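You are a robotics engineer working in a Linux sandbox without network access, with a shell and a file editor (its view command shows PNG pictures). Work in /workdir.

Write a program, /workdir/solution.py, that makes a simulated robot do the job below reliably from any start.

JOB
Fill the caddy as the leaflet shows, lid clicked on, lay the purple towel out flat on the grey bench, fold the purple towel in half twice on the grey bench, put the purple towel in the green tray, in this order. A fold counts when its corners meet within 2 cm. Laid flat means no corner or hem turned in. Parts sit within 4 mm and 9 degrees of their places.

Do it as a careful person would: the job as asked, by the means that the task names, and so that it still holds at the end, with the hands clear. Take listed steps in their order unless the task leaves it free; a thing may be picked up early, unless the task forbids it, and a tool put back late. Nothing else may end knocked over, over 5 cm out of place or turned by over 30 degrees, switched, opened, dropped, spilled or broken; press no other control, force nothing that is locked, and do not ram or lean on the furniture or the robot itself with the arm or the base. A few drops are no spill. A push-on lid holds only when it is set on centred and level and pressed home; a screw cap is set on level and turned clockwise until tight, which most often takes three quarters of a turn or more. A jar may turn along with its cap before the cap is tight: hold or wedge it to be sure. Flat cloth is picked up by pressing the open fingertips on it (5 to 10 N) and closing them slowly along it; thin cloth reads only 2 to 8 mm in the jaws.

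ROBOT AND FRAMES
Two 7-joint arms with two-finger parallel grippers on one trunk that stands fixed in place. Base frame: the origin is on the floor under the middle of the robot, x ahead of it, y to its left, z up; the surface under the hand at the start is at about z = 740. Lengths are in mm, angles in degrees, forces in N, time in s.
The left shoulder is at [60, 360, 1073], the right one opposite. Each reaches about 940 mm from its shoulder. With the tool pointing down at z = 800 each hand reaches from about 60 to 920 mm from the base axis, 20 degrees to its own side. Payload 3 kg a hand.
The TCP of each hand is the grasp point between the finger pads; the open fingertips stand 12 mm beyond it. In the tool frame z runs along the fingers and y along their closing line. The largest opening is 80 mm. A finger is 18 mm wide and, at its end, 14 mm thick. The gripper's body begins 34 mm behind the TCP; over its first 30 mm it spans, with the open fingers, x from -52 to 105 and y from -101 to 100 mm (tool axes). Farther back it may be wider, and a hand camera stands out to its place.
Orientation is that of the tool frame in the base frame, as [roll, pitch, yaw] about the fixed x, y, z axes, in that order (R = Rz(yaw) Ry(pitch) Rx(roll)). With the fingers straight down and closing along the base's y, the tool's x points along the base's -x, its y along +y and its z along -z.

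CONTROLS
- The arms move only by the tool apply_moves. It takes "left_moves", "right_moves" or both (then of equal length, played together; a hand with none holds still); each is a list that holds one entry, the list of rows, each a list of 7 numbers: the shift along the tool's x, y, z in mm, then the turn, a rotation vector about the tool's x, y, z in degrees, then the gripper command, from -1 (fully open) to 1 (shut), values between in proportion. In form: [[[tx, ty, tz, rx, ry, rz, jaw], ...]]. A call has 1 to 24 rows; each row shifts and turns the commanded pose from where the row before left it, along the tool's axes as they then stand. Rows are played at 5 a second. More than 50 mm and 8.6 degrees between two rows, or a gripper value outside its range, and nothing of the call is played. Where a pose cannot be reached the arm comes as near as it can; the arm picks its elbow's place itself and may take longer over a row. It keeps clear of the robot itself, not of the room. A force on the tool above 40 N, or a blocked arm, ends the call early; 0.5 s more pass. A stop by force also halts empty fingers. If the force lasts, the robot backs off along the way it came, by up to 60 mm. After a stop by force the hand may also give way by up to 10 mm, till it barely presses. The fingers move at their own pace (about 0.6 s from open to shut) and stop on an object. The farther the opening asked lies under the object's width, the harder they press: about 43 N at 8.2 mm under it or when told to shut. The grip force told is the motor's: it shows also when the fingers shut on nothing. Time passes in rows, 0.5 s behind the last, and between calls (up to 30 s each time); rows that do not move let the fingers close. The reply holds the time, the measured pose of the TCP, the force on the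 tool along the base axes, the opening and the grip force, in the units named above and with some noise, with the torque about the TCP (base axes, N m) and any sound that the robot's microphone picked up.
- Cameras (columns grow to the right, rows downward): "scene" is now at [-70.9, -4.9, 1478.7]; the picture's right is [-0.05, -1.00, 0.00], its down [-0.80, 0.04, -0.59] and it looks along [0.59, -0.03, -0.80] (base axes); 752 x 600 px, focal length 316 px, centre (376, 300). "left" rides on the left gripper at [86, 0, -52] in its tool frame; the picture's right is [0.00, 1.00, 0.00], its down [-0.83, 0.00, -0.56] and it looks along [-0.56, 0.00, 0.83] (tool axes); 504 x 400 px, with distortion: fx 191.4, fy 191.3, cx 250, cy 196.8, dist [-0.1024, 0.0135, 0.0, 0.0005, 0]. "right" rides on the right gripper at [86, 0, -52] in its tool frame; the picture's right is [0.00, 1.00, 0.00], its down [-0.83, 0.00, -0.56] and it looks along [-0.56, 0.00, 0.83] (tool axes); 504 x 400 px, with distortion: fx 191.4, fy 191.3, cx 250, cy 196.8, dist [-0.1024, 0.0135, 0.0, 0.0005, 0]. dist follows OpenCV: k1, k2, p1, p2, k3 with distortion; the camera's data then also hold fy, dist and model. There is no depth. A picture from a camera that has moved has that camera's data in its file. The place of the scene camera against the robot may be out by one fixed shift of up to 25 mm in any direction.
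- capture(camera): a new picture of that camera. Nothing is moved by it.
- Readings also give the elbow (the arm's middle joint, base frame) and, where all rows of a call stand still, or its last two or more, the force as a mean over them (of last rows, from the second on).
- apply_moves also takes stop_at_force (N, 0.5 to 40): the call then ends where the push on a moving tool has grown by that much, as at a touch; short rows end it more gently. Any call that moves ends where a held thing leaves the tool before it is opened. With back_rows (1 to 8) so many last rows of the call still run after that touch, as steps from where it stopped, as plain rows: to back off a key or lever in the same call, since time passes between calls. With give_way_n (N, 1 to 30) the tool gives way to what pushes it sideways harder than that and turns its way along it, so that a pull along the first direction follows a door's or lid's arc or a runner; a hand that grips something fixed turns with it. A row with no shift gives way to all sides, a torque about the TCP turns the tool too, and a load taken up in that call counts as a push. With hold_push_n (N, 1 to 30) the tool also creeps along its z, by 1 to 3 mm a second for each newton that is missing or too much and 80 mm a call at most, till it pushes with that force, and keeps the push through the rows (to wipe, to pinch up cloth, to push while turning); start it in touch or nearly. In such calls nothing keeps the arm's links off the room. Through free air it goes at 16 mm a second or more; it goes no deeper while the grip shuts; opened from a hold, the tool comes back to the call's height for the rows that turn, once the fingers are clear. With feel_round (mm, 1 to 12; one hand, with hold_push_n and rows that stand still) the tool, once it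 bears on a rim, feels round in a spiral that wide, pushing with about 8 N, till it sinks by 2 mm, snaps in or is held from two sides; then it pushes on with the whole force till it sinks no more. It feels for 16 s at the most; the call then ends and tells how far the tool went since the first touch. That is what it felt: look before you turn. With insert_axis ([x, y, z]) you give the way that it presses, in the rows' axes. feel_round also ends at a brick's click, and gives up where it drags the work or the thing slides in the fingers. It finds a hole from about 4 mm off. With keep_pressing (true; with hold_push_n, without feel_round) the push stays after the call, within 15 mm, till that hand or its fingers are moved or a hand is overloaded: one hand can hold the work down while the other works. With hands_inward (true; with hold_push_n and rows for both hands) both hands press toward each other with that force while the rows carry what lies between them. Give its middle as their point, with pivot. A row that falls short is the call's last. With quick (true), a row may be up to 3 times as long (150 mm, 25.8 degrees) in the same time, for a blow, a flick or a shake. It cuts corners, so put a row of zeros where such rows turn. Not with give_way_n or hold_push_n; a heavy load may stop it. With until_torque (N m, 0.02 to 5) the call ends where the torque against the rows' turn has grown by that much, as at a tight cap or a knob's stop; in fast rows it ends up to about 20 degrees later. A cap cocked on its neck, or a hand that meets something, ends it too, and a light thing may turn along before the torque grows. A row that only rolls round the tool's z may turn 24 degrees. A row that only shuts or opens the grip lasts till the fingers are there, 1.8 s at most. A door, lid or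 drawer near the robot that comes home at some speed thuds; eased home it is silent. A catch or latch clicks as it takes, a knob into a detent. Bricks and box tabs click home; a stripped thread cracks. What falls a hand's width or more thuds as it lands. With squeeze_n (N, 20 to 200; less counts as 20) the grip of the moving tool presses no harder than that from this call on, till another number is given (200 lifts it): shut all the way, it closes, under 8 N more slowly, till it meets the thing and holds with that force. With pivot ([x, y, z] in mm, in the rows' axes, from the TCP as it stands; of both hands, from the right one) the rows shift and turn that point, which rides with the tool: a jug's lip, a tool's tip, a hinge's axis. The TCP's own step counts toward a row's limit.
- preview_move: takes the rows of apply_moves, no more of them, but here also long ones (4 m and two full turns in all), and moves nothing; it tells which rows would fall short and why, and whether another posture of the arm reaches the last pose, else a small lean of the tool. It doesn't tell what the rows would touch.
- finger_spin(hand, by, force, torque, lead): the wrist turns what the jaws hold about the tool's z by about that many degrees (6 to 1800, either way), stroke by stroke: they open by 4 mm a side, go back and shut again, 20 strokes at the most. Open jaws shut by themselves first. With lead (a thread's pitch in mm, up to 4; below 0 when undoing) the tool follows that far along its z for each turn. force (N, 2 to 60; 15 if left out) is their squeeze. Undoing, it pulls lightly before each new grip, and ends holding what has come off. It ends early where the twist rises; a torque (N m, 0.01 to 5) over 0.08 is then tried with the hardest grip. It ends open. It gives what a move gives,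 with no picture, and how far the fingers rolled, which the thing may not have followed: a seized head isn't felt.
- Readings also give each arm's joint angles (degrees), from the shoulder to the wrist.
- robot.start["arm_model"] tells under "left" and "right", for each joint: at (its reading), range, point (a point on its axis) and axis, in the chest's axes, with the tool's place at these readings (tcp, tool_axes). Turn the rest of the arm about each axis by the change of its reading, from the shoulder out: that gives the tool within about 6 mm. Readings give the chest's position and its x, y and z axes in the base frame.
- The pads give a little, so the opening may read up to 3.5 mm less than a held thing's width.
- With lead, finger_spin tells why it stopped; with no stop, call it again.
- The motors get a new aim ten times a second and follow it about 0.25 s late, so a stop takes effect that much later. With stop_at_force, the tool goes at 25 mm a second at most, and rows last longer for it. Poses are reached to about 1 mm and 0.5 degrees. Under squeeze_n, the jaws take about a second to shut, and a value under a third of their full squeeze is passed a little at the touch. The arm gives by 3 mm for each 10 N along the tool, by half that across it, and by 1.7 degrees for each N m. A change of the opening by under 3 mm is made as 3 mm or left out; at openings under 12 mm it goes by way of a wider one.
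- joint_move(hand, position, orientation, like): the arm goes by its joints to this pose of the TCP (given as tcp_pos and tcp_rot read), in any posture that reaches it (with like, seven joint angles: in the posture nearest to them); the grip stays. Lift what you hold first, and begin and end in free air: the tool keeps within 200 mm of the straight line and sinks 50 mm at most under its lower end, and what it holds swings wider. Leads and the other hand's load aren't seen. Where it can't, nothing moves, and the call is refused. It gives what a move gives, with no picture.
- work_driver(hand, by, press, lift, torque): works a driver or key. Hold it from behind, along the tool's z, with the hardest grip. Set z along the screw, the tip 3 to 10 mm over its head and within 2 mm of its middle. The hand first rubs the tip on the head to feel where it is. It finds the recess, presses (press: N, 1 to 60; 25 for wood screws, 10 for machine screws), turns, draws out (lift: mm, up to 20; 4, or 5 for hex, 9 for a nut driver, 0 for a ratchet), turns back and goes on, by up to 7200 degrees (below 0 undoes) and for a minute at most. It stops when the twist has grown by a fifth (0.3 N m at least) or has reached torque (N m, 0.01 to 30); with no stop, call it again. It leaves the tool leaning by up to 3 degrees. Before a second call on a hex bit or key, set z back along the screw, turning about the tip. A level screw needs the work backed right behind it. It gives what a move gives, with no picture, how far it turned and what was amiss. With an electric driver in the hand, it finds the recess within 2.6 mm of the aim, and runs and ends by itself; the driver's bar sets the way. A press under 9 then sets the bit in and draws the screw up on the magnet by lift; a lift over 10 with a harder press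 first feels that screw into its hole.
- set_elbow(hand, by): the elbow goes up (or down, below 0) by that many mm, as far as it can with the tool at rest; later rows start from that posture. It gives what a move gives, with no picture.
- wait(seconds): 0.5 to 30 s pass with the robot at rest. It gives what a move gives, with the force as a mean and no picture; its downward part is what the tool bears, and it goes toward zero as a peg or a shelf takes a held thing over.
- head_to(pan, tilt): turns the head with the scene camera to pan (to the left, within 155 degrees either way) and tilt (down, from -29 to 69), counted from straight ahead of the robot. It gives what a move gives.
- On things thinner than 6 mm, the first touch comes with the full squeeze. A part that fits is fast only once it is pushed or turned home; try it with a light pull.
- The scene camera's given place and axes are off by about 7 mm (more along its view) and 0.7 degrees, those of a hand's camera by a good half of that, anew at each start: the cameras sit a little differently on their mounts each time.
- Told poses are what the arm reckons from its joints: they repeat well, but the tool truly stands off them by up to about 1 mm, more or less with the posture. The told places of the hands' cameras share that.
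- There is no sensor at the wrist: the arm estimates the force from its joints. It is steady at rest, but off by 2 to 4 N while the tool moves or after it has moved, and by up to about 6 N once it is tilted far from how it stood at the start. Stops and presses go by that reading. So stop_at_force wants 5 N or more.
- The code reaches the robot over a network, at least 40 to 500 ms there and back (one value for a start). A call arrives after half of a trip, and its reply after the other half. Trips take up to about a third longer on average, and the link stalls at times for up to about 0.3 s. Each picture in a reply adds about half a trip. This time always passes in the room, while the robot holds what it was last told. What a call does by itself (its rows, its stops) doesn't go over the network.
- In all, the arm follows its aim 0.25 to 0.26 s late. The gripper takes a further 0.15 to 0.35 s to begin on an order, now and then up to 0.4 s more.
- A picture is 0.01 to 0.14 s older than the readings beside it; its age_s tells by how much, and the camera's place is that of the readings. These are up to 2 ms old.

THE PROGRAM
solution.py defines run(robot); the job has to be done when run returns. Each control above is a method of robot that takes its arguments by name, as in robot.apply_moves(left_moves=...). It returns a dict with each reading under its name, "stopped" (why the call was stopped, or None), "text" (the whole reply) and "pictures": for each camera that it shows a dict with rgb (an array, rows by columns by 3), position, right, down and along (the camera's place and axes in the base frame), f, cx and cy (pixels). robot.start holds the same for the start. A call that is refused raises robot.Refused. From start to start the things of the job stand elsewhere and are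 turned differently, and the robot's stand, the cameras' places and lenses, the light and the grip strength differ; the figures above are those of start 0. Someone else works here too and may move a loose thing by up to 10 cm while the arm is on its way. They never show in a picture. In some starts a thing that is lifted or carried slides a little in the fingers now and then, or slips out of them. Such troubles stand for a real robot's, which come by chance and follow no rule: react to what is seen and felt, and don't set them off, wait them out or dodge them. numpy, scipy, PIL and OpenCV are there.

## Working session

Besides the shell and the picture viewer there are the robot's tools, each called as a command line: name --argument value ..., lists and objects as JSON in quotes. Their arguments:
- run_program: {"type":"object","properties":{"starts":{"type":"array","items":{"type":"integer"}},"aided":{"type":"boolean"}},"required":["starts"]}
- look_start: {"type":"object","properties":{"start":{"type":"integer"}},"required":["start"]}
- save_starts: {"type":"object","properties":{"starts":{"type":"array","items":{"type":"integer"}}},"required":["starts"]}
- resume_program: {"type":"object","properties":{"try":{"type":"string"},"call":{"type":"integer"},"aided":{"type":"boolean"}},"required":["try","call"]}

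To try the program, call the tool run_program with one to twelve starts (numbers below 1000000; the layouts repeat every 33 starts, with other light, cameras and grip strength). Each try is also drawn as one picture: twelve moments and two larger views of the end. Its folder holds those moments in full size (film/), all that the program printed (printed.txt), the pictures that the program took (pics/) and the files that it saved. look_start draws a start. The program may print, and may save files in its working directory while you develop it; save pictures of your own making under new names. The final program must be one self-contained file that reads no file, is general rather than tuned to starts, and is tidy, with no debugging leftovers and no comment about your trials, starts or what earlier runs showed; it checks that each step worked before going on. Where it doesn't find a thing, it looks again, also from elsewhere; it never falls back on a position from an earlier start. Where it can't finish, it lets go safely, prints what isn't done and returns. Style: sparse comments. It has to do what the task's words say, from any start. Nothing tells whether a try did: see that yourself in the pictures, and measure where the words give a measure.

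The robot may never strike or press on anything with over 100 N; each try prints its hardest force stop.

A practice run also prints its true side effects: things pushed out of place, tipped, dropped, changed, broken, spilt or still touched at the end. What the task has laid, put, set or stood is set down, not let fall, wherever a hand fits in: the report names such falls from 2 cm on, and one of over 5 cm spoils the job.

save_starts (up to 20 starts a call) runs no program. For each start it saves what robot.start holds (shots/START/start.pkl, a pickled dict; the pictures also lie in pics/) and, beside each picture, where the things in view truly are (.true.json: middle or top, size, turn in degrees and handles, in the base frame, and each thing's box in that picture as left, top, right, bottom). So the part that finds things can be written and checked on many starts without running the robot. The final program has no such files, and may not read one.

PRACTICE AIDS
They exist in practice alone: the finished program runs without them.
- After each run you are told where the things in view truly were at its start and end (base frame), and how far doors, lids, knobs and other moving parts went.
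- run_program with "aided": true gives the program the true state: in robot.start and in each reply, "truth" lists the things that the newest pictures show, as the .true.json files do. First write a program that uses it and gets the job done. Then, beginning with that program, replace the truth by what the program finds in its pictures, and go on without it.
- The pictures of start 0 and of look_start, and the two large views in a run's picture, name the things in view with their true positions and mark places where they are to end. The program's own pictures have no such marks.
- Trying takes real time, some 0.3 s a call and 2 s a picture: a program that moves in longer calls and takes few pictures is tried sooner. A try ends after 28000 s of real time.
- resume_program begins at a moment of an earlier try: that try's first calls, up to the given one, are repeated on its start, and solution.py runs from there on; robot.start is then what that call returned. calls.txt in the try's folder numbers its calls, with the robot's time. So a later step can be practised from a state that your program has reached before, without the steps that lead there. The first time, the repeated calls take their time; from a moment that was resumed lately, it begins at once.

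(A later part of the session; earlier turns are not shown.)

```bash
cd /workdir; cat src/60_filling.py
```

```text
FOUND, EASY = 0.38, 60


class Filling:
    """Puts the parts into the caddy with the right hand."""

    def __init__(self, rig, room):
        self.hand, self.room = rig.right, room
        self.caddy, self.holder = make_caddy(), Thing("holder", [Piece(cuboid(15, 54, 0, 22), "white")])
        self.parts = {part.name: part for part in make_parts()}
        self.inside, self.views, self.closest, self.lost_at, self.cleared = {}, [], [], {}, set()
        self.label_known = self.clicked = False

    def look(self, point, turns=()):
        """A picture from this point, by one of the given turns of the tool or else by one that is easy to reach."""
        bearing = heading(point[:2] - self.hand.chain.shoulder[:2])
        turns = [*turns, *(down(bearing + yaw, pitch) for yaw in (0, 45, -45, 90) for pitch in (20, 35, 5))]
        self.views.append(self.room.look_from(self.hand, [eye_at(point, R) for R in turns]))
        return self.views[-1]

    # -------- the work place

    def survey(self):
        room = self.room
        room.things["unseen"] = [Prism(cuboid(300, 800, 870) + [550, 0, 0])]
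        room.floors["board"] = Prism(cuboid(300, 300, BENCH + 8) + [500, -350, 0])
        self.find_caddy([vec(380, y, 1060) for y in (-310, -200, -400, -50)])
        board = self.caddy.pose * Pose([-105, 0, 0])
        room.wall = board.p[1] - 290
        room.floors["board"] = Prism(board(cuboid(165, 120, 0)))
        behind = Pose(vec(self.caddy.pose.p[:2], 0))
        room.things["behind"] = [Prism(behind(cuboid(150, 600, 810) + [235, 300, 0]))]
        room.things["behind"] += [Prism(behind(cuboid(100, 400, top) + [x + 100, 380, 0])) for x, top in ((110, 880), (135, 950), (160, 1010))]
        self.look(board([-100, 20, 270]), [down(0, 15)])
        self.place_parts(board, self.views[-2:])
        room.forget("unseen")
        self.calibrate()
        self.place_parts(self.caddy.pose * Pose([-105, 0, 0]), self.views[-6:-4])

    def find_caddy(self, stations):
        for station in stations:
            view = self.look(station, [down(0, 10)])
            self.room.floors.pop("caddy", None)
            pose, score = self.caddy.search([view], self.room, [yawed(angle) for angle in range(-90, 90, 6)], (9, 9, 0.3, 0.2, 0.2, 6))
            if score > 0.5:
                return self.set_caddy(pose)
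        raise Trouble("the caddy is not to be seen")

    def refind_caddy(self):
        self.find_caddy([self.flat_caddy()([-130, y, 280]) for y in (0, 100)])
        self.track_caddy(self.room.look_from(self.hand, [self.flat_caddy() * Pose([0, 0, 150], down(0, 20))]))

    def set_caddy(self, pose):
        self.caddy.pose = pose
        self.room.floors["caddy"] = Prism(pose(self.caddy.points))
        self.room.seen["caddy"] = [(self.caddy.pieces[0], pose)]
        for name, local in self.inside.items():
            self.room.note(self.parts[name], pose * local)

    def flat_caddy(self):
        return Pose(vec(self.caddy.pose.p[:2], self.room.floors["board"].top), yawed(heading(self.caddy.pose.R[:, 0])))

    def track_caddy(self, view, screens=()):
        screens = [*self.room.screens("caddy"), *screens]
        pose, score = fit(self.caddy.pieces, self.flat_caddy(), [view], (3, 3, 0.5, 0.2, 0.2, 2), screens, reaches=(5, 2.5, 1.2, 1))
        if score > 0.6:
            self.set_caddy(pose)
        return score > 0.6

    def calibrate(self):
        """Works out how the camera sits on the hand from four views of the caddy."""
        for _ in range(2):
            stations = [Pose([x, y, 142], down(yaw, pitch)) for x, y, yaw, pitch in ((0, -20, -70, 0), (32, 0, 0, 0), (0, 20, 80, 0), (0, 0, 0, 20))]
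            views = [self.room.look_from(self.hand, [self.flat_caddy() * pose, self.flat_caddy() * stations[3]]) for pose in stations]
            self.views += views
            for pieces, reaches in ((self.caddy.pieces[:1], (9, 6, 4)), (self.caddy.pieces, (2.5, 1.5, 1))):
                self.caddy.pose, score = fit(pieces, self.flat_caddy(), views, (9, 9, 0.2, 0.1, 0.1, 3), self.room.screens("caddy"), None, reaches, True)
            if score > 0.8:
                return self.set_caddy(self.caddy.pose)
            self.hand.mount = np.zeros(6)
            self.find_caddy([self.caddy.pose([-150, y, 300]) for y in (0, 100)])
        raise Trouble("the caddy cannot be measured")

    def place_parts(self, board, views):
        """A first idea of where the holder and all the parts stand."""
        room, pins = self.room, [part for part in self.parts.values() if part.pin]
        room.note(self.holder, board * Pose([-136, -60, 0]))
        for _ in range(2):
            for part in pins:
                room.note(part, self.holder.pose * Pose([0, part.socket, 2]))
            room.note(self.holder, fit(self.holder.pieces, self.holder.pose, views, (2, 2, 0.1, 0.1, 0.1, 0.5), room.screens("holder"), reaches=(3, 1.5))[0])
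        self.review(views, 1.0)

    def review(self, views, doubt=0.35):
        """Seeks out the loose parts that these views do not show where they were."""
        room = self.room
        for part in (self.parts[name] for name in ("block", "brush", "bottle", "lid", "jar") if name not in self.inside):
            old = fit(part.pieces, part.pose, views, STANDING, room.screens(part.name))[1] if part.name in room.seen else 0
            if old < doubt:
                pose, score = part.search(views, room, part.upright(), STANDING)
                if score > (0.3 if doubt == 1 else max(0.45, old + 0.25)):
                    self.label_known &= part.name != "bottle"
                    room.note(part, pose)

    def overlook(self):
        view = self.look(self.flat_caddy()([-190, 10, 260]), [down(0, 20)])
        if not self.track_caddy(view):
            self.refind_caddy()
        self.review([view])

    # -------- finding a part

    def measure(self, part, views):
        """The pose that suits these views, near where the part is thought to be, and how well it does."""
        screens, pose = self.room.screens(part.name), part.pose
        if part.pin and pose.tilt < 30:
            return fit(part.pieces, pose, views, IN_SOCKET, screens, Pose(pose([0, 0, 22])), (9, 5, 2.5, 1.2, 1))
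        anchor = Pose(pose(part.middle))
        seeds = [pose * Pose([0, 0, 0], yawed(angle)) for angle in ((0, -20, 20) if part.period == 90 and pose.tilt < 30 else (0,))]
        if pose.tilt > 60 and part.pin:
            seeds.append(pose * Pose([0, 0, part.height], turn([180, 0, 0])))
        firm = max((fit(part.pieces, seed, views, STANDING, screens, anchor) for seed in seeds), key=lambda one: one[1])
        loose = fit(part.pieces, firm[0], views, LOOSE, screens, anchor, (9, 6, 3, 1.5, 1))
        return loose if loose[1] > firm[1] + (0.14 if len(views) == 1 else 0.06) else firm

    def close_look(self, part):
        """Measures a part from above, and from the side too where that is needed."""
        pose, views = part.pose, []
        in_caddy, top = self.room.floors["caddy"].aside(pose.p[None])[0] < 0, pose(part.points)[:, 2].max()
        if part.pin and pose.tilt < 30:
            stations = [(vec(pose.p[:2] + [-65 if in_caddy else 65, y], pose.p[2] + 195), down(0, 10 if in_caddy else 36)) for y in (35, -35)]
        else:
            middle = pose(part.middle)[:2]
            stations = [(vec(middle, top + 105), down(self.hand.yaw, 12)), (vec(middle + [-70 if middle[0] > 400 else 60, 25], top + 100), down(0, 15))]
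        for point, R in stations:
            views.append(self.look(point, [R]))
            if in_caddy:
                self.track_caddy(views[-1])
            pose, score = self.measure(part, views)
            if score < 0.15 or score > 0.5 and not in_caddy and pose.tilt < (8 if part.pin else 1):
                break
        if score > FOUND:
            self.closest = views
            self.room.note(part, pose)
        return score > FOUND

    def candidates(self, part, views):
        """Poses in which a part may have come to rest, the likeliest first."""
        room, found = self.room, []
        seats = [self.caddy.pose * Pose(part.seat)] * (part.name != "lid" or "jar" in self.inside)
        for seat in seats + ([self.holder.pose * Pose([0, part.socket, 2])] if part.pin else []):
            part.pose = seat
            found.append(self.measure(part, views))
        if not part.pin:
            found.append(part.search(views, room, part.upright(), STANDING))
        found = [(pose, score + 0.08) for pose, score in found]
        if part.name not in ("block", "lid"):
            found.append(part.search(views, room, part.toppled(), LOOSE))
        return [pose for pose, score in sorted(found, key=lambda one: -one[1]) if score > 0.33]

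    def find(self, part):
        """Looks closely at a part, and all round for it if it is not where it was."""
        room = self.room
        if part.name in room.seen and self.close_look(part):
            return
        self.inside.pop(part.name, None)
        room.forget(part.name)
        self.label_known &= part.name != "bottle"
        stations = [self.flat_caddy()([x, y, 270]) for x, y in ((-170, -40), (-110, 80), (-10, 0), (-200, 120), (-110, 270), (-130, -110))]
        if part.name in self.lost_at:
            place = self.lost_at.pop(part.name)
            stations = [vec(place + step, BENCH + 230) for step in ([-45, 45], [25, -15])] + stations
        room.things["unseen"] = [Prism(cuboid(300, 800, BENCH + 36 + part.height) + [550, 0, 0])]
        try:
            before = self.look(stations[0], [down(0, 20)])
            for station in stations[1:]:
                views = [before, self.look(station, [down(0, 20)])]
                before = views[1]
                for pose in self.candidates(part, views):
                    room.note(part, pose)
                    if self.close_look(part):
                        return
                    room.forget(part.name)
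        finally:
            room.forget("unseen")
        raise Trouble(f"the {part.name} is not to be seen")

    def find_label(self, bottle):
        """Turns the bottle's frame so that the face with the label is the one at -x."""
        label, glass = (np.c_[np.full(21, -12.5), lattice((-7.5, 7.5), heights, step=2.5)] for heights in ((22.5, 27.5), (12, 17)))
        screens, plain = self.room.screens(), set()
        views = [view for view in self.views[-12:] if norm(view.camera().p - bottle.pose.p) < 220]
        for corner in (45, 225, 135, 315, 0, 180, None):
            for view in views:
                pose, score = fit(bottle.pieces, bottle.pose, [view], (1, 1, 0.1, 0.1, 0.1, 1), self.room.screens("bottle"), reaches=(2,))
                for angle in range(0, 360, 90):
                    points = (pose * Pose([0, 0, 0], yawed(angle)))(np.vstack([label, glass]))
                    pixels = view.pixels(points)
                    upper, lower = np.median(view.sample(view.sat, pixels.reshape(2, -1, 2)), axis=1)
                    if score > 0.33 and lower > 0.5 and area(pixels[hull_order(pixels[:21])]) > 25 and view.shows(points, screens).all():
                        plain |= {angle} if upper > 0.85 * lower else set(range(0, 360, 90)) - {angle} if upper < 0.6 * lower else set()
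            if len(plain) == 3:
                self.room.note(bottle, bottle.pose * Pose([0, 0, 0], yawed(540 - sum(plain))))
                self.label_known = True
                return
            if corner is not None:
                plain = plain if len(plain) < 4 else set()
                away = heading(bottle.pose.R[:, 0]) + corner
                views = [self.look(bottle.pose([0, 0, 140]) + vec(105 * toward(away), 0), [down(away + 180, pitch) for pitch in (-10, 10)])]
        raise Trouble("the bottle's label is not to be seen")

    def targets(self, part):
        """The poses in which a part is rightly in the caddy, in the caddy's frame."""
        seat = part.seat if part.name != "lid" else self.inside["jar"].p + [0, 0, 29]
        return [Pose(seat, yawed(angle)) for angle in part.turns]

    def in_place(self, part):
        local = self.caddy.pose.inv() * part.pose
        point = [0, 0, part.depth] if part.pin else part.middle
        miss = local(point) - self.targets(part)[0](point)
        askew = abs(wrap(heading(local.R[:, 0]), 360 / len(part.turns))) if part.period else 0
        proven = {"lid": self.clicked, "bottle": self.label_known, "stick": local.tilt < 4.5}.get(part.name, True)
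        return proven and norm(miss[:2]) < 3.5 and abs(miss[2]) < 3 and max(local.tilt, askew) < 7

    # -------- moving a part

    def strain(self, pose, grasp, but):
        clear = self.room.clearance(pose(gripper_points(grasp.opening)), but)
        facing = wrap(heading(np.cross(pose.R[:, 1], UP)) - 45) + 45
        return np.inf if clear < 1.5 else 15 - min(clear, 15) + 30 * (clear < 3) + 0.02 * abs(facing)

    def awkwardness(self, pose):
        twist = self.room.posture_for(self.hand, [pose.shifted(60 * UP), pose])[1]
        return 0 if twist < TAME else 4 + twist / 9

    def grasps(self, part):
        lying = part.pose.tilt > 45
        pitches = (45, 60, 75, 90, -45) if lying else (0, 12, 22, 32, 42, 52, -15, -30)
        for pitch, (yaw, shift, width), higher in itertools.product(pitches, part.grasps, (0, 10, 20) if part.pin and not lying else (0,)):
            grasp = Grasp(part, yaw, shift, width, pitch, higher)
            if lying:
                pick = part.pose * grasp.tool
                if abs(pick.R[2, 1]) > 0.12 or pick.R[2, 2] > -0.6:
                    continue
                fingers = pick(gripper_points(grasp.opening))
                grasp.tool = part.pose.inv() * pick.shifted(UP * max(0, (self.room.level(fingers) + 1.2 - fingers[:, 2]).max()))
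            yield grasp

    def plan(self, part, goals):
        """The easiest grasp with which the part can be picked up and brought to one of the goals: its cost, itself, and that goal."""
        but, best, tries = [part.name, "jar" if part.name == "lid" else ""], (np.inf, None, None), 0
        picks = [(grasp.cost + self.strain(part.pose * grasp.tool, grasp, [part.name]), grasp) for grasp in self.grasps(part)]
        for cost, grasp in sorted(picks, key=lambda one: one[0]):
            if cost >= best[0] - 2 or tries > 12:
                break
            pick = part.pose * grasp.tool
            cost += self.awkwardness(pick)
            if cost < best[0]:
                tries += best[1] is not None
                costs = [cost + self.strain(goal * grasp.tool, grasp, but) + 0.02 * norm(pick.offset_to(goal * grasp.tool)[3:]) for goal in goals]
                for i in np.argsort(costs)[:4]:
                    if costs[i] < best[0]:
                        best = min(best, (costs[i] + self.awkwardness(goals[i] * grasp.tool), grasp, goals[i]), key=lambda plan: plan[0])
        return best

    def free_places(self, part, shunned=()):
        if part.pin:
            return [self.holder.pose * Pose([0, part.socket, 2], yawed(angle)) for angle in part.turns]
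        board = self.room.floors["board"]
        places = lattice(*zip(board.hull.min(0), board.hull.max(0)), step=12)
        prisms = self.room.obstacles([part.name]) + [self.room.floors["caddy"]]
        spaces = [prism.aside(places) for prism in prisms] + [np.linalg.norm(places - other.pose.p[:2], axis=1) - 170 for other in shunned]
        space = np.min(spaces + [-1.6 * board.aside(places)], axis=0)
        return [Pose(vec(places[space.argmax()], board.top), yawed(angle)) for angle in ANY_WAY]

    def still_there(self, part, view):
        pose, score = self.measure(part, [*self.closest, view])
        there = score > 0.3 and self.measure(part, [view])[1] > 0.2 and norm(pose(part.middle) - part.pose(part.middle)) < 4
        if there and (part.pin or part.pose.tilt > 1):
            self.room.note(part, pose)
        return there

    def pick_up(self, part, grasp):
        """Returns the part's pose in the tool's frame, or None if it was not caught."""
        hand, room = self.hand, self.room
        pick = part.pose * grasp.tool
        rise = (part.pose(part.points)[:, 2].max() + 12 - pick(gripper_points(0))[:, 2].min()) * UP
        hand.jaws(grasp.opening)
        room.travel(hand, pick.shifted(rise), [pick], 12, [part.name])
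        if not self.still_there(part, hand.look()):
            return None
        pick = part.pose * grasp.tool
        hand.settle(pick.shifted(rise))
        if hand.move(pick, stop_at_force=8)["stopped"] and hand.pose.p[2] > pick.p[2] + 3:
            hand.move(pick.shifted(rise))
            return None
        hand.settle(pick)
        held = grasp.tool.inv().shifted(hand.pose.inv()(pick.p) * [1, 0, 1])
        hand.jaws(grasp.shut, grasp.shut)
        if not grasp.holds(hand):
            self.let_go(part, grasp)
            return None
        self.inside.pop(part.name, None)
        room.forget(part.name)
        hand.load = held(part.points)
        hand.move(pick.shifted((45 if part.pin else 22) * UP), mm=16)
        return held

    def in_hand(self, part, grasp, held, view):
        """Where the part really is in the fingers, which squash it a little, and how well it was seen."""
        tool, squash = view.tool, [1, min(1.0, (self.hand.gap + 1) / grasp.width), 1]
        pieces = [Piece(held.inv()(held(piece.points) * squash), piece.colour) for piece in part.pieces]
        spread = (1.5, 0.3, 1.5, 0.3, 1.5, 2 if part.name == "bottle" else 0.3)
        pose, score = fit(pieces, tool * held, [view], spread, self.room.screens(), tool, (5, 2.5, 1.2, 1))
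        return tool.inv() * pose, score

    def let_go(self, part, grasp):
        hand = self.hand
        hand.load = np.empty((0, 3))
        hand.move((hand.pose.shifted(0.3 * UP), hand.opening), *[(hand.pose.shifted(0.3 * UP), grasp.opening)] * 3)
        hand.move(hand.aim.shifted((part.height - part.grip + 20) * UP), mm=20)

    def carry(self, part, grasp, put, height):
        """Brings the held part that high over where it is to go, and tells whether it got there."""
        for _ in range(3):
            if not grasp.holds(self.hand):
                raise Slip
            try:
                reply = self.room.travel(self.hand, put.shifted(height * UP), [put], 12, ["jar"] * (part.name == "lid"), 30)
            except Trouble:
                break
            if reply and not reply["stopped"] and grasp.holds(self.hand):
                return True
        return False

    def lower_in(self, put, depth, tries=22):
        """Lowers the held part into a hole. Where it meets the rim, it tries next where the hole most likely is."""
        hand = self.hand
        sideways = unit(put.R[:2, 1])
        steps = lattice((-8, 8), (-4, 4), step=0.4)
        places, odds = steps @ [across(sideways), sideways], (1 + ((steps / [2.2, 1.2]) ** 2).sum(1)) ** -2
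        for _ in range(tries):
            trial = put.shifted(vec(places[odds.argmax()], 0))
            hand.move(trial.shifted((depth + 5) * UP))
            hand.settle(trial.shifted((depth + 5) * UP), 0.5)
            hand.move(trial.shifted(-UP), mm=3, stop_at_force=6)
            miss = hand.pose.p - put.p
            if miss[2] < 4:
                return True
            odds *= 1 - 0.97 * np.exp(-(np.linalg.norm(places - miss[:2], axis=1) / 1.1) ** 3)
            odds[np.linalg.norm(places - (trial.p - put.p)[:2], axis=1) < 0.5] *= 0.3
            hand.move(hand.aim.shifted(4 * UP))
        return False

    def set_down(self, part, grasp, held, goals):
        """Puts the held part at the first of these places that can be reached."""
        for goal in goals:
            put = goal * held.inv()
            if self.carry(part, grasp, put, 28 if part.pin else 12):
                if part.pin and goal.tilt < 30:
                    self.lower_in(put, 20)
                else:
                    self.hand.move(put.shifted(-4 * UP), mm=4, stop_at_force=6)
                self.room.note(part, goal)
                return self.let_go(part, grasp)

    def put_in(self, part, grasp, held, target):
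        """Returns whether the part has gone in and is let go."""
        hand, room = self.hand, self.room
        if part.pin:
            seen, score = self.in_hand(part, grasp, held, hand.look())
            held = seen if score > 0.3 else held
        for _ in range(3):
            if not self.carry(part, grasp, self.caddy.pose * target * held.inv(), 14 if part.name == "lid" else part.depth + (20 if part.pin else 6)):
                return False
            view = hand.look()
            if self.track_caddy(view, [(piece, view.tool * held) for piece in part.pieces if piece.solid]):
                break
            self.refind_caddy()
        else:
            return False
        seen, score = self.in_hand(part, grasp, held, view)
        if score > 0.3 and part.name != "stick" and (part.pin or norm(seen.p - held.p) > 1.5):
            held = seen
        put = self.caddy.pose * target * held.inv()
        if part.name == "lid":
            self.lower_in(put, 9, 1)
            self.press_lid()
        elif not self.lower_in(put, part.depth):
            return False
        if not grasp.holds(hand):
            raise Slip
        if part.name == "stick":
            self.lean(hand.pose * held)
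        self.inside[part.name] = target
        room.note(part, self.caddy.pose * target)
        self.let_go(part, grasp)
        return True

    def press_lid(self):
        hand = self.hand
        way = (hand.aim.R.T @ -UP).tolist()
        self.clicked = "snap" in hand.move(*[hand.aim] * 12, hold_push_n=28, insert_axis=way)["text"]
        if not self.clicked:
            hand.move(hand.pose.shifted(UP))
            self.clicked = "snap" in hand.move(*[hand.aim] * 4, hold_push_n=28, feel_round=4, insert_axis=way)["text"]

    def lean(self, stick):
        """Rests the stick lightly against the side of its wide hole, so that it cannot fall over to the far side."""
        hand = self.hand
        sideways = hand.pose.R[:, 1]
        rim = Pose(stick([0, 0, 24]))
        leant = rim * Pose(2.3 * sideways, turn(1.3 * np.cross(UP, sideways))) * rim.inv() * hand.pose
        hand.move(hand.pose.shifted(2.5 * UP), leant.shifted(2.5 * UP), leant, leant)

    def transfer(self, part, grasp, goal, for_good):
        origin = part.pose
        try:
            held = self.pick_up(part, grasp)
            if held is not None and not (for_good and self.put_in(part, grasp, held, self.caddy.pose.inv() * goal)):
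                places = [] if not for_good else sorted(self.free_places(part), key=lambda place: self.strain(place * held.inv(), grasp, [part.name]))
                self.set_down(part, grasp, held, (places[:3] or [goal]) + [origin])
        except Slip:
            self.lost_at[part.name] = self.hand.pose.p[:2]
        finally:
            if len(self.hand.load):
                if grasp.holds(self.hand):
                    self.hand.move(self.hand.aim.at_height(BENCH + 10), mm=5, stop_at_force=6)
                self.let_go(part, grasp)

    def make_room(self, part):
        """Takes the nearest loose thing away from a part that is hemmed in. A pin can only go into the caddy."""
        distances = {other: norm(other.pose.p - part.pose.p) for other in self.parts.values()
                     if other is not part and other.name in self.room.seen and other.name not in self.inside and other not in self.cleared}
        other = min(distances, key=distances.get, default=None)
        if other is None or distances[other] > 170:
            return False
        self.cleared.add(other)
        if other.pin:
            self.install(other)
        else:
            self.find(other)
            cost, grasp, goal = self.plan(other, self.free_places(other, [part]))
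            if cost < EASY:
                self.transfer(other, grasp, goal, False)
        return True

    def install(self, part):
        """Takes the part to its pocket if that can be done in one go, else first to a place where it is easier to grasp."""
        if part.name == "lid" and "jar" not in self.inside:
            raise Trouble("the jar is not in the caddy")
        self.overlook()
        detour = 12
        for tries_left in range(8, -1, -1):
            self.find(part)
            if part.name == "bottle" and part.pose.tilt < 30 and not self.label_known:
                self.find_label(part)
            if self.in_place(part):
                self.inside[part.name] = self.caddy.pose.inv() * part.pose
                return
            direct = aside = np.inf, None, None
            if part.name != "bottle" or self.label_known:
                direct = self.plan(part, [self.caddy.pose * target for target in self.targets(part)])
            if direct[0] > 40:
                aside = self.plan(part, self.free_places(part))
            for_good = direct[0] <= aside[0] + detour
            cost, grasp, goal = direct if for_good else aside
            if tries_left and not (cost > EASY and self.make_room(part)):
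                if grasp is None:
                    raise Trouble(f"there is no room to grasp the {part.name}")
                self.transfer(part, grasp, goal, for_good)
                detour += 0 if for_good else 80
        raise Trouble(f"the {part.name} does not sit in its place")

    def disturbed(self):
        """The parts that no longer show where they were put."""
        views = [self.look(self.caddy.pose([x, y, 215]), [down(0, 15)]) for x, y in ((-75, -35), (-75, 35))]
        self.track_caddy(views[-1])
        placed = [self.parts[name] for name in self.inside if name != "jar" or "lid" not in self.inside]
        return [part for part in placed if fit(part.pieces, part.pose, views, IN_SOCKET, self.room.screens(part.name), reaches=(2, 1))[1] < 0.3]

    def run(self):
        self.survey()
        waiting, troubles = list(self.parts.values()), {}
        for _ in range(3):
            for part in waiting[:]:
                try:
                    self.install(part)
                    waiting.remove(part)
                except Trouble as trouble:
                    troubles[part.name] = str(trouble)
            waiting += [part for part in self.disturbed() if part not in waiting]
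            if not waiting:
                return
        raise Trouble(", ".join(troubles.get(part.name, f"the {part.name} may be out of place") for part in waiting))
```

```bash
cd /workdir; cat src/30_view.py src/40_room.py
```

```text
# ---------------------------------------------------------------- pictures

# Hue and saturation, or a range of saturations.
COLOURS = {"wood": (36, 0.47), "cream": (22, 0.14), "white": (45, 0.05), "leaf": (122, 0.19), "mint": (142, 0.28), "amber": (38, 0.66),
           "pink": (338, 0.18), "maroon": (5, 0.28), "red": (347, 0.60), "blue": (216, 0.28, 0.65)}
PALE = ("cream", "white")


class Piece:
    """A convex piece of a thing, or a flat mark on it."""

    def __init__(self, points, colour=None):
        self.points, self.colour = points, colour
        self.solid = np.ptp(points[:, 2]) > 0.5
        if self.solid:
            self.faces = np.unique(ConvexHull(points).equations.round(3), axis=0)

    def hides(self, pose, eye, points):
        back = pose.inv()
        eye = back(eye)
        rays = back(points) - eye
        lengths = np.linalg.norm(rays, axis=1)
        slope = rays / lengths[:, None] @ self.faces[:, :3].T
        cuts = -(self.faces[:, :3] @ eye + self.faces[:, 3]) / np.where(slope == 0, 1e-9, slope)
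        enter, leave = np.where(slope < 0, cuts, 0).max(1), np.where(slope >= 0, cuts, np.inf).min(1)
        return (enter < leave) & (enter < lengths - 4)


FINGER = [Piece(cuboid(9, 7, -9, 11) + [0, 7, 0]), Piece(np.vstack([cuboid(9, 7, -6) + [0, 10, 0], cuboid(11, 10, -26, -36) + [0, 17, 0]]))]
PALM = Piece(cuboid(21, 130, -35, -70))


class View:
    """One picture of a hand camera. The hand's mount correction is applied to its told place."""

    def __init__(self, picture, hand, tool, gap):
        self.hand, self.tool = hand, tool
        self.told = Pose(picture["position"], Rotation.from_matrix(np.array([picture[k] for k in ("right", "down", "along")]).T).as_matrix())
        self.matrix = np.array([[picture["f"], 0, picture["cx"]], [0, picture.get("fy", picture["f"]), picture["cy"]], [0, 0, 1]], float)
        self.dist = np.array(picture.get("dist", np.zeros(5)), float)
        self.gripper = [(PALM, tool)] + [(piece, tool * Pose([0, side * gap / 2, 0], yawed(90 - 90 * side))) for side in (1, -1) for piece in FINGER]
        rgb = cv2.GaussianBlur(picture["rgb"].astype(np.float32), (0, 0), 0.6)
        hand.casts.append(self.colour_cast(rgb))
        self.rgb = rgb / np.exp(np.median(hand.casts, axis=0)).astype(np.float32)
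        self.hue, self.sat, self.val = cv2.split(cv2.cvtColor(cv2.GaussianBlur(self.rgb, (0, 0), 0.7) / 255, cv2.COLOR_RGB2HSV))
        self.maps = {}

    @staticmethod
    def colour_cast(rgb):
        """Takes the commonest near-neutral tint for grey."""
        samples = rgb[:260:4, ::4].reshape(-1, 3) + 1
        tints = np.log(samples) - np.log(samples).mean(1, keepdims=True)
        grey = np.zeros(3)
        for spread in (0.25, 0.12, 0.07):
            weights = np.exp(-((tints - grey) ** 2).sum(1) / spread ** 2) * (samples.mean(1) > 25) + 1e-9
            grey = weights @ tints / weights.sum()
        return grey

    def likeness(self, colour):
        if colour not in self.maps:
            hue, *depths = COLOURS[colour]
            angle, sat = np.radians(self.hue - hue), np.clip(self.sat, depths[0], depths[-1])
            depth, tint = self.sat * np.cos(angle) - sat, self.sat * np.sin(angle)
            self.maps[colour] = 1 / (1 + ((depth / (0.05 + 0.27 * sat)) ** 2 + (tint / (0.045 + 0.12 * sat)) ** 2) ** 2)
        return self.maps[colour]

    def camera(self, mount=None):
        mount = self.hand.mount if mount is None else mount
        return self.told * Pose(mount[:3], turn(mount[3:]))

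    def rays(self, points, mount=None):
        local = self.camera(mount).inv()(points)
        return np.clip(local[..., :2] / np.maximum(local[..., 2:], 1), -2.5, 2.5)

    def pixels(self, points, mount=None):
        x, y = np.moveaxis(self.rays(points, mount), -1, 0)
        k1, k2, p1, p2, k3 = self.dist
        r = x * x + y * y
        gain = 1 + r * (k1 + r * (k2 + r * k3))
        x, y = x * gain + 2 * p1 * x * y + p2 * (r + 2 * x * x), y * gain + p1 * (r + 2 * y * y) + 2 * p2 * x * y
        return np.stack([x, y], -1) * self.matrix.diagonal()[:2] + self.matrix[:2, 2]

    def on_level(self, pixels, z):
        flat = cv2.undistortPointsIter(np.asarray(pixels, float).reshape(-1, 1, 2), self.matrix, self.dist, None, None, (3, 30, 1e-4))[:, 0]
        camera = self.camera()
        rays = np.c_[flat, np.ones(len(flat))] @ camera.R.T
        return (camera.p + rays * ((z - camera.p[2]) / np.minimum(rays[:, 2:], -0.05)))[:, :2]

    @staticmethod
    def sample(image, pixels):
        return cv2.remap(np.asarray(image, np.float32), np.asarray(pixels, np.float32), None, cv2.INTER_LINEAR, borderMode=cv2.BORDER_REPLICATE)

    def shows(self, points, screens=()):
        """Which points are in the picture, and not behind the gripper or the screens."""
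        pixels, eye = self.pixels(points), self.camera().p
        seen = np.all((pixels > 3) & (pixels < np.array(self.val.shape[::-1]) - 4), axis=-1)
        for piece, pose in [*self.gripper, *screens]:
            seen &= ~piece.hides(pose, eye, points)
        return seen

    def coloured(self, hue, spread, sat=0.25, val=0.08):
        return (np.abs(wrap(self.hue - hue)) < spread) & (self.sat > sat) & (self.val > val)

    def contour(self, piece, pose, screens):
        """Visible points on a piece's outline, with the outward directions in the picture."""
        corners = pose(piece.points)
        corners = corners[hull_order(self.rays(corners))]
        corners = np.vstack([corners, corners[:1]])
        run = vec(0, np.cumsum(np.linalg.norm(np.diff(self.pixels(corners), axis=0), axis=1) + 1e-6))
        count = int(np.clip(run[-1] / 3, 12, 110))
        stations = (np.arange(count) + 0.5) * run[-1] / count
        points, ahead = (np.stack([np.interp(at, run, axis) for axis in corners.T], 1) for at in (stations, stations + 0.2))
        tangent = self.pixels(ahead) - self.pixels(points)
        normals = tangent[:, ::-1] * [1, -1] / (np.linalg.norm(tangent, axis=1, keepdims=True) + 1e-9)
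        margin = 1.2 * normals @ self.camera().R[:, :2].T
        screens = [screen for screen in screens if screen[0] is not piece]
        seen = self.shows(np.vstack([points + margin, points - margin]), screens).reshape(2, -1).all(0)
        return points[seen], normals[seen], count

    def edges(self, piece, points, normals, reach):
        """Along each normal: how far off the likeliest edge of the piece lies, in pixels, and how well it fits."""
        span = np.ceil(np.clip(reach * self.matrix[0, 0] / norm(points.mean(0) - self.camera().p), 1.5, 14))
        steps = np.arange(-span - 2, span + 2.1, 0.5)
        lines = self.pixels(points)[:, None] + normals[:, None] * steps[:, None]
        sideways = normals[:, None, ::-1] * [1, -1]
        profile = np.log(sum(self.sample(self.rgb, lines + k * sideways) for k in (-1, 0, 1)) / 3 + 12)
        change = profile[:, :-8] - profile[:, 8:]
        merit = np.minimum(np.linalg.norm(change, axis=2) / 0.22, 1)
        if piece.colour:
            inside = self.sample(self.likeness(piece.colour), lines)
            merit *= inside[:, :-8] * (change.sum(2) > 0 if piece.colour in PALE else 1 - 0.6 * inside[:, 8:])
        profile = np.exp(profile)
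        slope = np.linalg.norm(profile[:, 2:] - profile[:, :-2], axis=2)
        before, here, after = slope[:, 2:-4], slope[:, 3:-3], slope[:, 4:-2]
        peaks = (here >= before) & (here >= after)
        ranks = peaks * merit * np.sqrt(here) * np.exp(-(steps[4:-4] / span) ** 2)
        best = np.arange(len(points)), ranks.argmax(1)
        shift = 0.25 * (before - after)[best] / np.minimum((before + after - 2 * here)[best], -1e-6)
        return steps[4:-4][best[1]] + np.clip(shift, -0.5, 0.5), merit[best] * peaks[best]


def blobs(mask, least):
    labels, count = ndimage.label(mask)
    sizes = np.bincount(labels.ravel(), minlength=count + 1)
    return [labels == i for i in np.argsort(-sizes) if i and sizes[i] >= least]


def outline(mask):
    contours = cv2.findContours(mask.astype(np.uint8), cv2.RETR_EXTERNAL, cv2.CHAIN_APPROX_NONE)[0]
    return max(contours, key=len)[:, 0].astype(float)


def area(polygon):
    return float(cv2.contourArea(np.asarray(polygon, np.float32)))


def fit(pieces, pose, views, spread, screens=(), anchor=None, reaches=(6, 3, 1.5, 1), calibrate=False):
    """Draws a thing's outlines onto the edges in the views. Returns its pose and the share of the outline that was found.

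    spread is how far it may move along and about the anchor's axes; calibrate corrects the camera's mount too."""
    anchor = anchor or Pose(pose.p)
    hand, local = views[0].hand, anchor.inv() * pose
    spread = vec(spread, [4, 4, 4, 0.4, 0.4, 0.4] if calibrate else [])
    x, score = vec(np.zeros(6), hand.mount if calibrate else []), 0.0

    def placed(x):
        return anchor * Pose(x[:3], turn(x[3:6])) * local

    for reach in reaches:
        pose, seen, merits, whole = placed(x), [], [], 0
        hiding = [*screens, *((piece, pose) for piece in pieces if piece.solid)]
        for view in views:
            found = []
            for piece in pieces:
                points, normals, count = view.contour(piece, pose, hiding)
                whole += count
                if len(points):
                    offsets, merit = view.edges(piece, points, normals, reach)
                    found.append(np.c_[pose.inv()(points), normals, view.pixels(points) + normals * offsets[:, None]])
                    merits.append(merit)
            if found:
                seen.append((view, np.vstack(found)))
        if not seen:
            return pose, 0.0

        def misses(x):
            return np.hstack([((view.pixels(placed(x)(found[:, :3]), x[6:] if calibrate else None) - found[:, 5:]) * found[:, 3:5]).sum(1)
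                              for view, found in seen])

        merit, miss = np.hstack(merits), misses(x)
        slopes = np.stack([(misses(x + 0.01 * e) - miss) / 0.01 for e in np.eye(len(x))], 1)
        step = np.zeros(len(x))
        for tolerance in (reach + 0.5, 0.5 * reach + 0.4, 0.3 * reach + 0.4, 0.2 * reach + 0.4):
            weighted = slopes.T * (merit / (1 + ((miss + slopes @ step) / tolerance) ** 2))
            step = -np.linalg.solve(weighted @ slopes + np.diag(spread ** -2), weighted @ miss + x / spread ** 2)
        x = x + step
        score = float((merit * (np.abs(miss + slopes @ step) < 1.5)).sum() / max(len(merit), 0.3 * whole))
        if calibrate:
            hand.mount = x[6:]
    return placed(x), score


# ---------------------------------------------------------------- keeping clear

GRIPPER_BODY = np.vstack([lattice((-24, 24), (-102, 102), (-34, -34)), lattice((-31, 31), (-102, 102), (-62, -62)),
                          lattice((-54, -26), (-20, 20), (-44, -44)), lattice((70, 110), (-20, 20), (-43, -43)),
                          lattice((30, 112), (-20, 20), (-68, -68)), lattice((-54, -54), (-20, 20), (-90, -50)), ring(52, -100), ring(60, -150), ring(55, -240)])
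TAME, CRAMPED = 40.0, 200.0


@functools.lru_cache(64)
def gripper_points(opening):
    finger = np.vstack([lattice((-w, w), (0, thick), (z, z), step=5) for z, w, thick in ((TIP, 9, 14), (-8, 11, 17), (-28, 13, 26))])
    finger[:, 1] += opening / 2
    return np.vstack([finger, finger * [1, -1, 1], GRIPPER_BODY])


def body_of(hand):
    return np.vstack([gripper_points(hand.opening), hand.load])


class Prism:
    """The space under some points."""

    def __init__(self, points):
        self.hull = points[hull_order(points), :2]
        self.top = float(points[:, 2].max())
        self.centre = self.hull.mean(0)
        self.radius = float(np.linalg.norm(self.hull - self.centre, axis=1).max())
        sides = [unit(across(a - b)) for a, b in zip(self.hull, np.roll(self.hull, -1, 0))]
        self.normals = np.array(sides + [toward(angle) for angle in range(0, 360, 45)])
        self.offsets = (self.hull @ self.normals.T).max(0)

    def aside(self, points):
        return (self.normals @ points[:, :2].T - self.offsets[:, None]).max(0)

    def near(self, points, within):
        return points[(np.abs(points[:, 0] - self.centre[0]) < self.radius + within) & (np.abs(points[:, 1] - self.centre[1]) < self.radius + within)]

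    def distance(self, points, most=30.0):
        points = self.near(points[points[:, 2] < self.top + most], most)
        return float(np.maximum(self.aside(points), points[:, 2] - self.top).min(initial=most))


class Room:
    """What is known to stand about, and ways for the hands that keep clear of it."""

    def __init__(self, rig):
        self.rig = rig
        right = rig.right
        self.wall = min(-540.0, right.pose(gripper_points(80))[:, 1].min() - 15, right.chain.outermost(right.joints) - 15)
        self.floors, self.seen = {}, {}
        self.things = {"robot": [Prism(ring(70, 1150) + vec(chain.shoulder[:2], 0)) for chain in rig.chains.values()]}

    def note(self, thing, pose):
        thing.pose = pose
        solids = [piece for piece in thing.pieces if piece.solid]
        self.seen[thing.name] = [(piece, pose) for piece in solids]
        self.things[thing.name] = [Prism(pose(piece.points)) for piece in solids]

    def forget(self, name):
        self.things.pop(name, None)
        self.seen.pop(name, None)

    def screens(self, *but):
        return [screen for name, screens in self.seen.items() if name not in but for screen in screens]

    def level(self, places):
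        """The height of what a thing at these places would lie on."""
        return np.max([np.full(len(places), BENCH)] + [(floor.aside(places) < 0) * floor.top for floor in self.floors.values()], axis=0)

    def obstacles(self, but=()):
        return [prism for name, prisms in self.things.items() if name not in but for prism in prisms]

    def clearance(self, points, but=(), wall=True):
        if points[:, 2].min() < BENCH + 1 or any(floor.distance(points, 2) < 1 for floor in self.floors.values()):
            return -1.0
        return min([points[:, 1].min() - self.wall - 4 if wall else 30] + [prism.distance(points) for prism in self.obstacles(but)])

    def headroom(self, poses, hand, margin, but=()):
        """The lowest height at which the tool can pass over these poses; infinite if it would meet the wall."""
        body = body_of(hand)
        way = poses[:1] + [step for a, b in zip(poses, poses[1:]) for step in a.steps_to(b, a.count_to(b, 12, 6))]
        points = np.vstack([pose.at_height(0)(body) for pose in way])
        if points[:, 1].min() < min(self.wall + 5, poses[0](body)[:, 1].min() - 1 if poses[1:] else np.inf):
            return np.inf
        height = BENCH + margin - points[:, 2].min()
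        for prism in self.obstacles(but) + list(self.floors.values()):
            near = prism.near(points, 10)
            height = max(height, prism.top + margin - near[prism.aside(near) < 10, 2].min(initial=np.inf))
        return height

    def twist(self, hand, postures):
        """How contorted and cramped the arm gets in these postures; infinite if it cannot take them or would touch the wall."""
        chain = hand.chain
        if postures is None:
            return np.inf
        slack, space = min(map(chain.slack, postures)), min(map(chain.outermost, postures)) - self.wall
        if slack < min(0, chain.slack(hand.joints) - 0.3) or space < min(0, chain.outermost(hand.joints) - self.wall - 2):
            return np.inf
        return max(max(abs(q[2]), abs(q[4]) - 55) for q in postures) + CRAMPED * (slack < 1.5 or space < 12)

    def posture_for(self, hand, poses):
        """The least contorted posture from which these poses can be passed, and its twist."""
        best = None, np.inf
        for inward in (0, 60, 120, 220):
            q = hand.chain.posture(poses[0], inward)
            if q is not None and best[1] > abs(q[2]):
                best = min(best, (q, self.twist(hand, hand.chain.follow(q, poses[1:]))), key=lambda one: one[1])
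            if best[1] < TAME:
                break
        return best

    def straight_way(self, hand, goal, then, limit, margin, but):
        start = hand.aim
        for bends in ([], [Pose(start.p, goal.R)], [Pose(goal.p, start.R)]):
            height = self.headroom([start, *bends, goal], hand, margin, but)
            if height < np.inf:
                way = [pose.at_height(max(height, pose.p[2])) for pose in (start, *bends, goal)] + [goal]
                if self.twist(hand, hand.chain.follow(hand.joints, way + then)) < limit:
                    return way
        return None

    def swings(self, hand, goal, then, limit, margin, but):
        """Ways by the joints: the pose to rise to, the pose over the goal, and the posture there."""
        chain = hand.chain
        height = max(self.headroom([hand.aim] * 2, hand, margin, but), self.headroom([goal], hand, margin, but))
        for lifts in ((0, 0), (45, 45), (100, 100), (160, 160), (160, 45), (45, 160)) if height < np.inf else ():
            risen, over = (pose.at_height(max(height + lift, pose.p[2])) for pose, lift in zip((hand.aim, goal), lifts))
            rise, (q, twist) = chain.follow(hand.joints, [risen]), self.posture_for(hand, [over, goal, *then])
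            if rise is not None and twist < limit:
                sweep = np.linspace(rise[-1], q, 30)
                if all(self.clearance(chain.forward(p)[0](body_of(hand)), but, False) > 0.7 * margin for p in sweep):
                    yield risen, over, q

    def travel(self, hand, goal, then=(), margin=25.0, but=(), mm=45.0, insist=True):
        """Goes up, over and down to a pose, in a posture from which the poses in then can be reached."""
        for limit in (TAME, CRAMPED, 2 * CRAMPED):
            way = self.straight_way(hand, goal, list(then), TAME if limit < 2 * CRAMPED else limit, margin, but)
            if way:
                return hand.move(*way, mm=mm)
            for risen, over, q in self.swings(hand, goal, then, limit, margin, but):
                if hand.move(risen, mm=mm)["stopped"]:
                    return None
                reply = hand.swing(over, q)
                if reply:
                    return reply if reply["stopped"] else hand.move(goal, mm=mm)
        if insist and self.posture_for(hand, [goal, *then])[0] is not None and self.withdraw(hand):
            return self.travel(hand, goal, then, margin, but, mm, False)
        raise Trouble(f"the {hand.name} hand cannot reach {goal.p.round()}")

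    def withdraw(self, hand):
        """Rises and takes an easy posture high over the bench."""
        rest = Pose(hand.chain.shoulder + [420, -90 * hand.chain.side, -20], down(0))
        for height in (BENCH + 230, BENCH + 300):
            hand.move(hand.aim.at_height(max(height, hand.aim.p[2])))
            hand.aim = hand.pose
            if hand.swing(rest, hand.chain.posture(rest, 0)):
                return True
        return False

    def park(self, hand):
        self.travel(hand, Pose([430, hand.chain.side * 340, 1040], down(0)))

    def look_from(self, hand, poses):
        """Takes a picture from the first of these poses that can be reached, or from higher up."""
        for pose in poses:
            height = self.headroom([pose], hand, 15)
            if height < np.inf:
                try:
                    self.travel(hand, pose.at_height(max(height, pose.p[2])), margin=15)
                except Trouble:
                    continue
                return hand.look()
        raise Trouble(f"the {hand.name} hand cannot get to a place to look from")


def eye_at(point, R):
    """The tool's pose that brings its camera to this point."""
    return Pose(point - R @ [86, 0, -52], R)
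```

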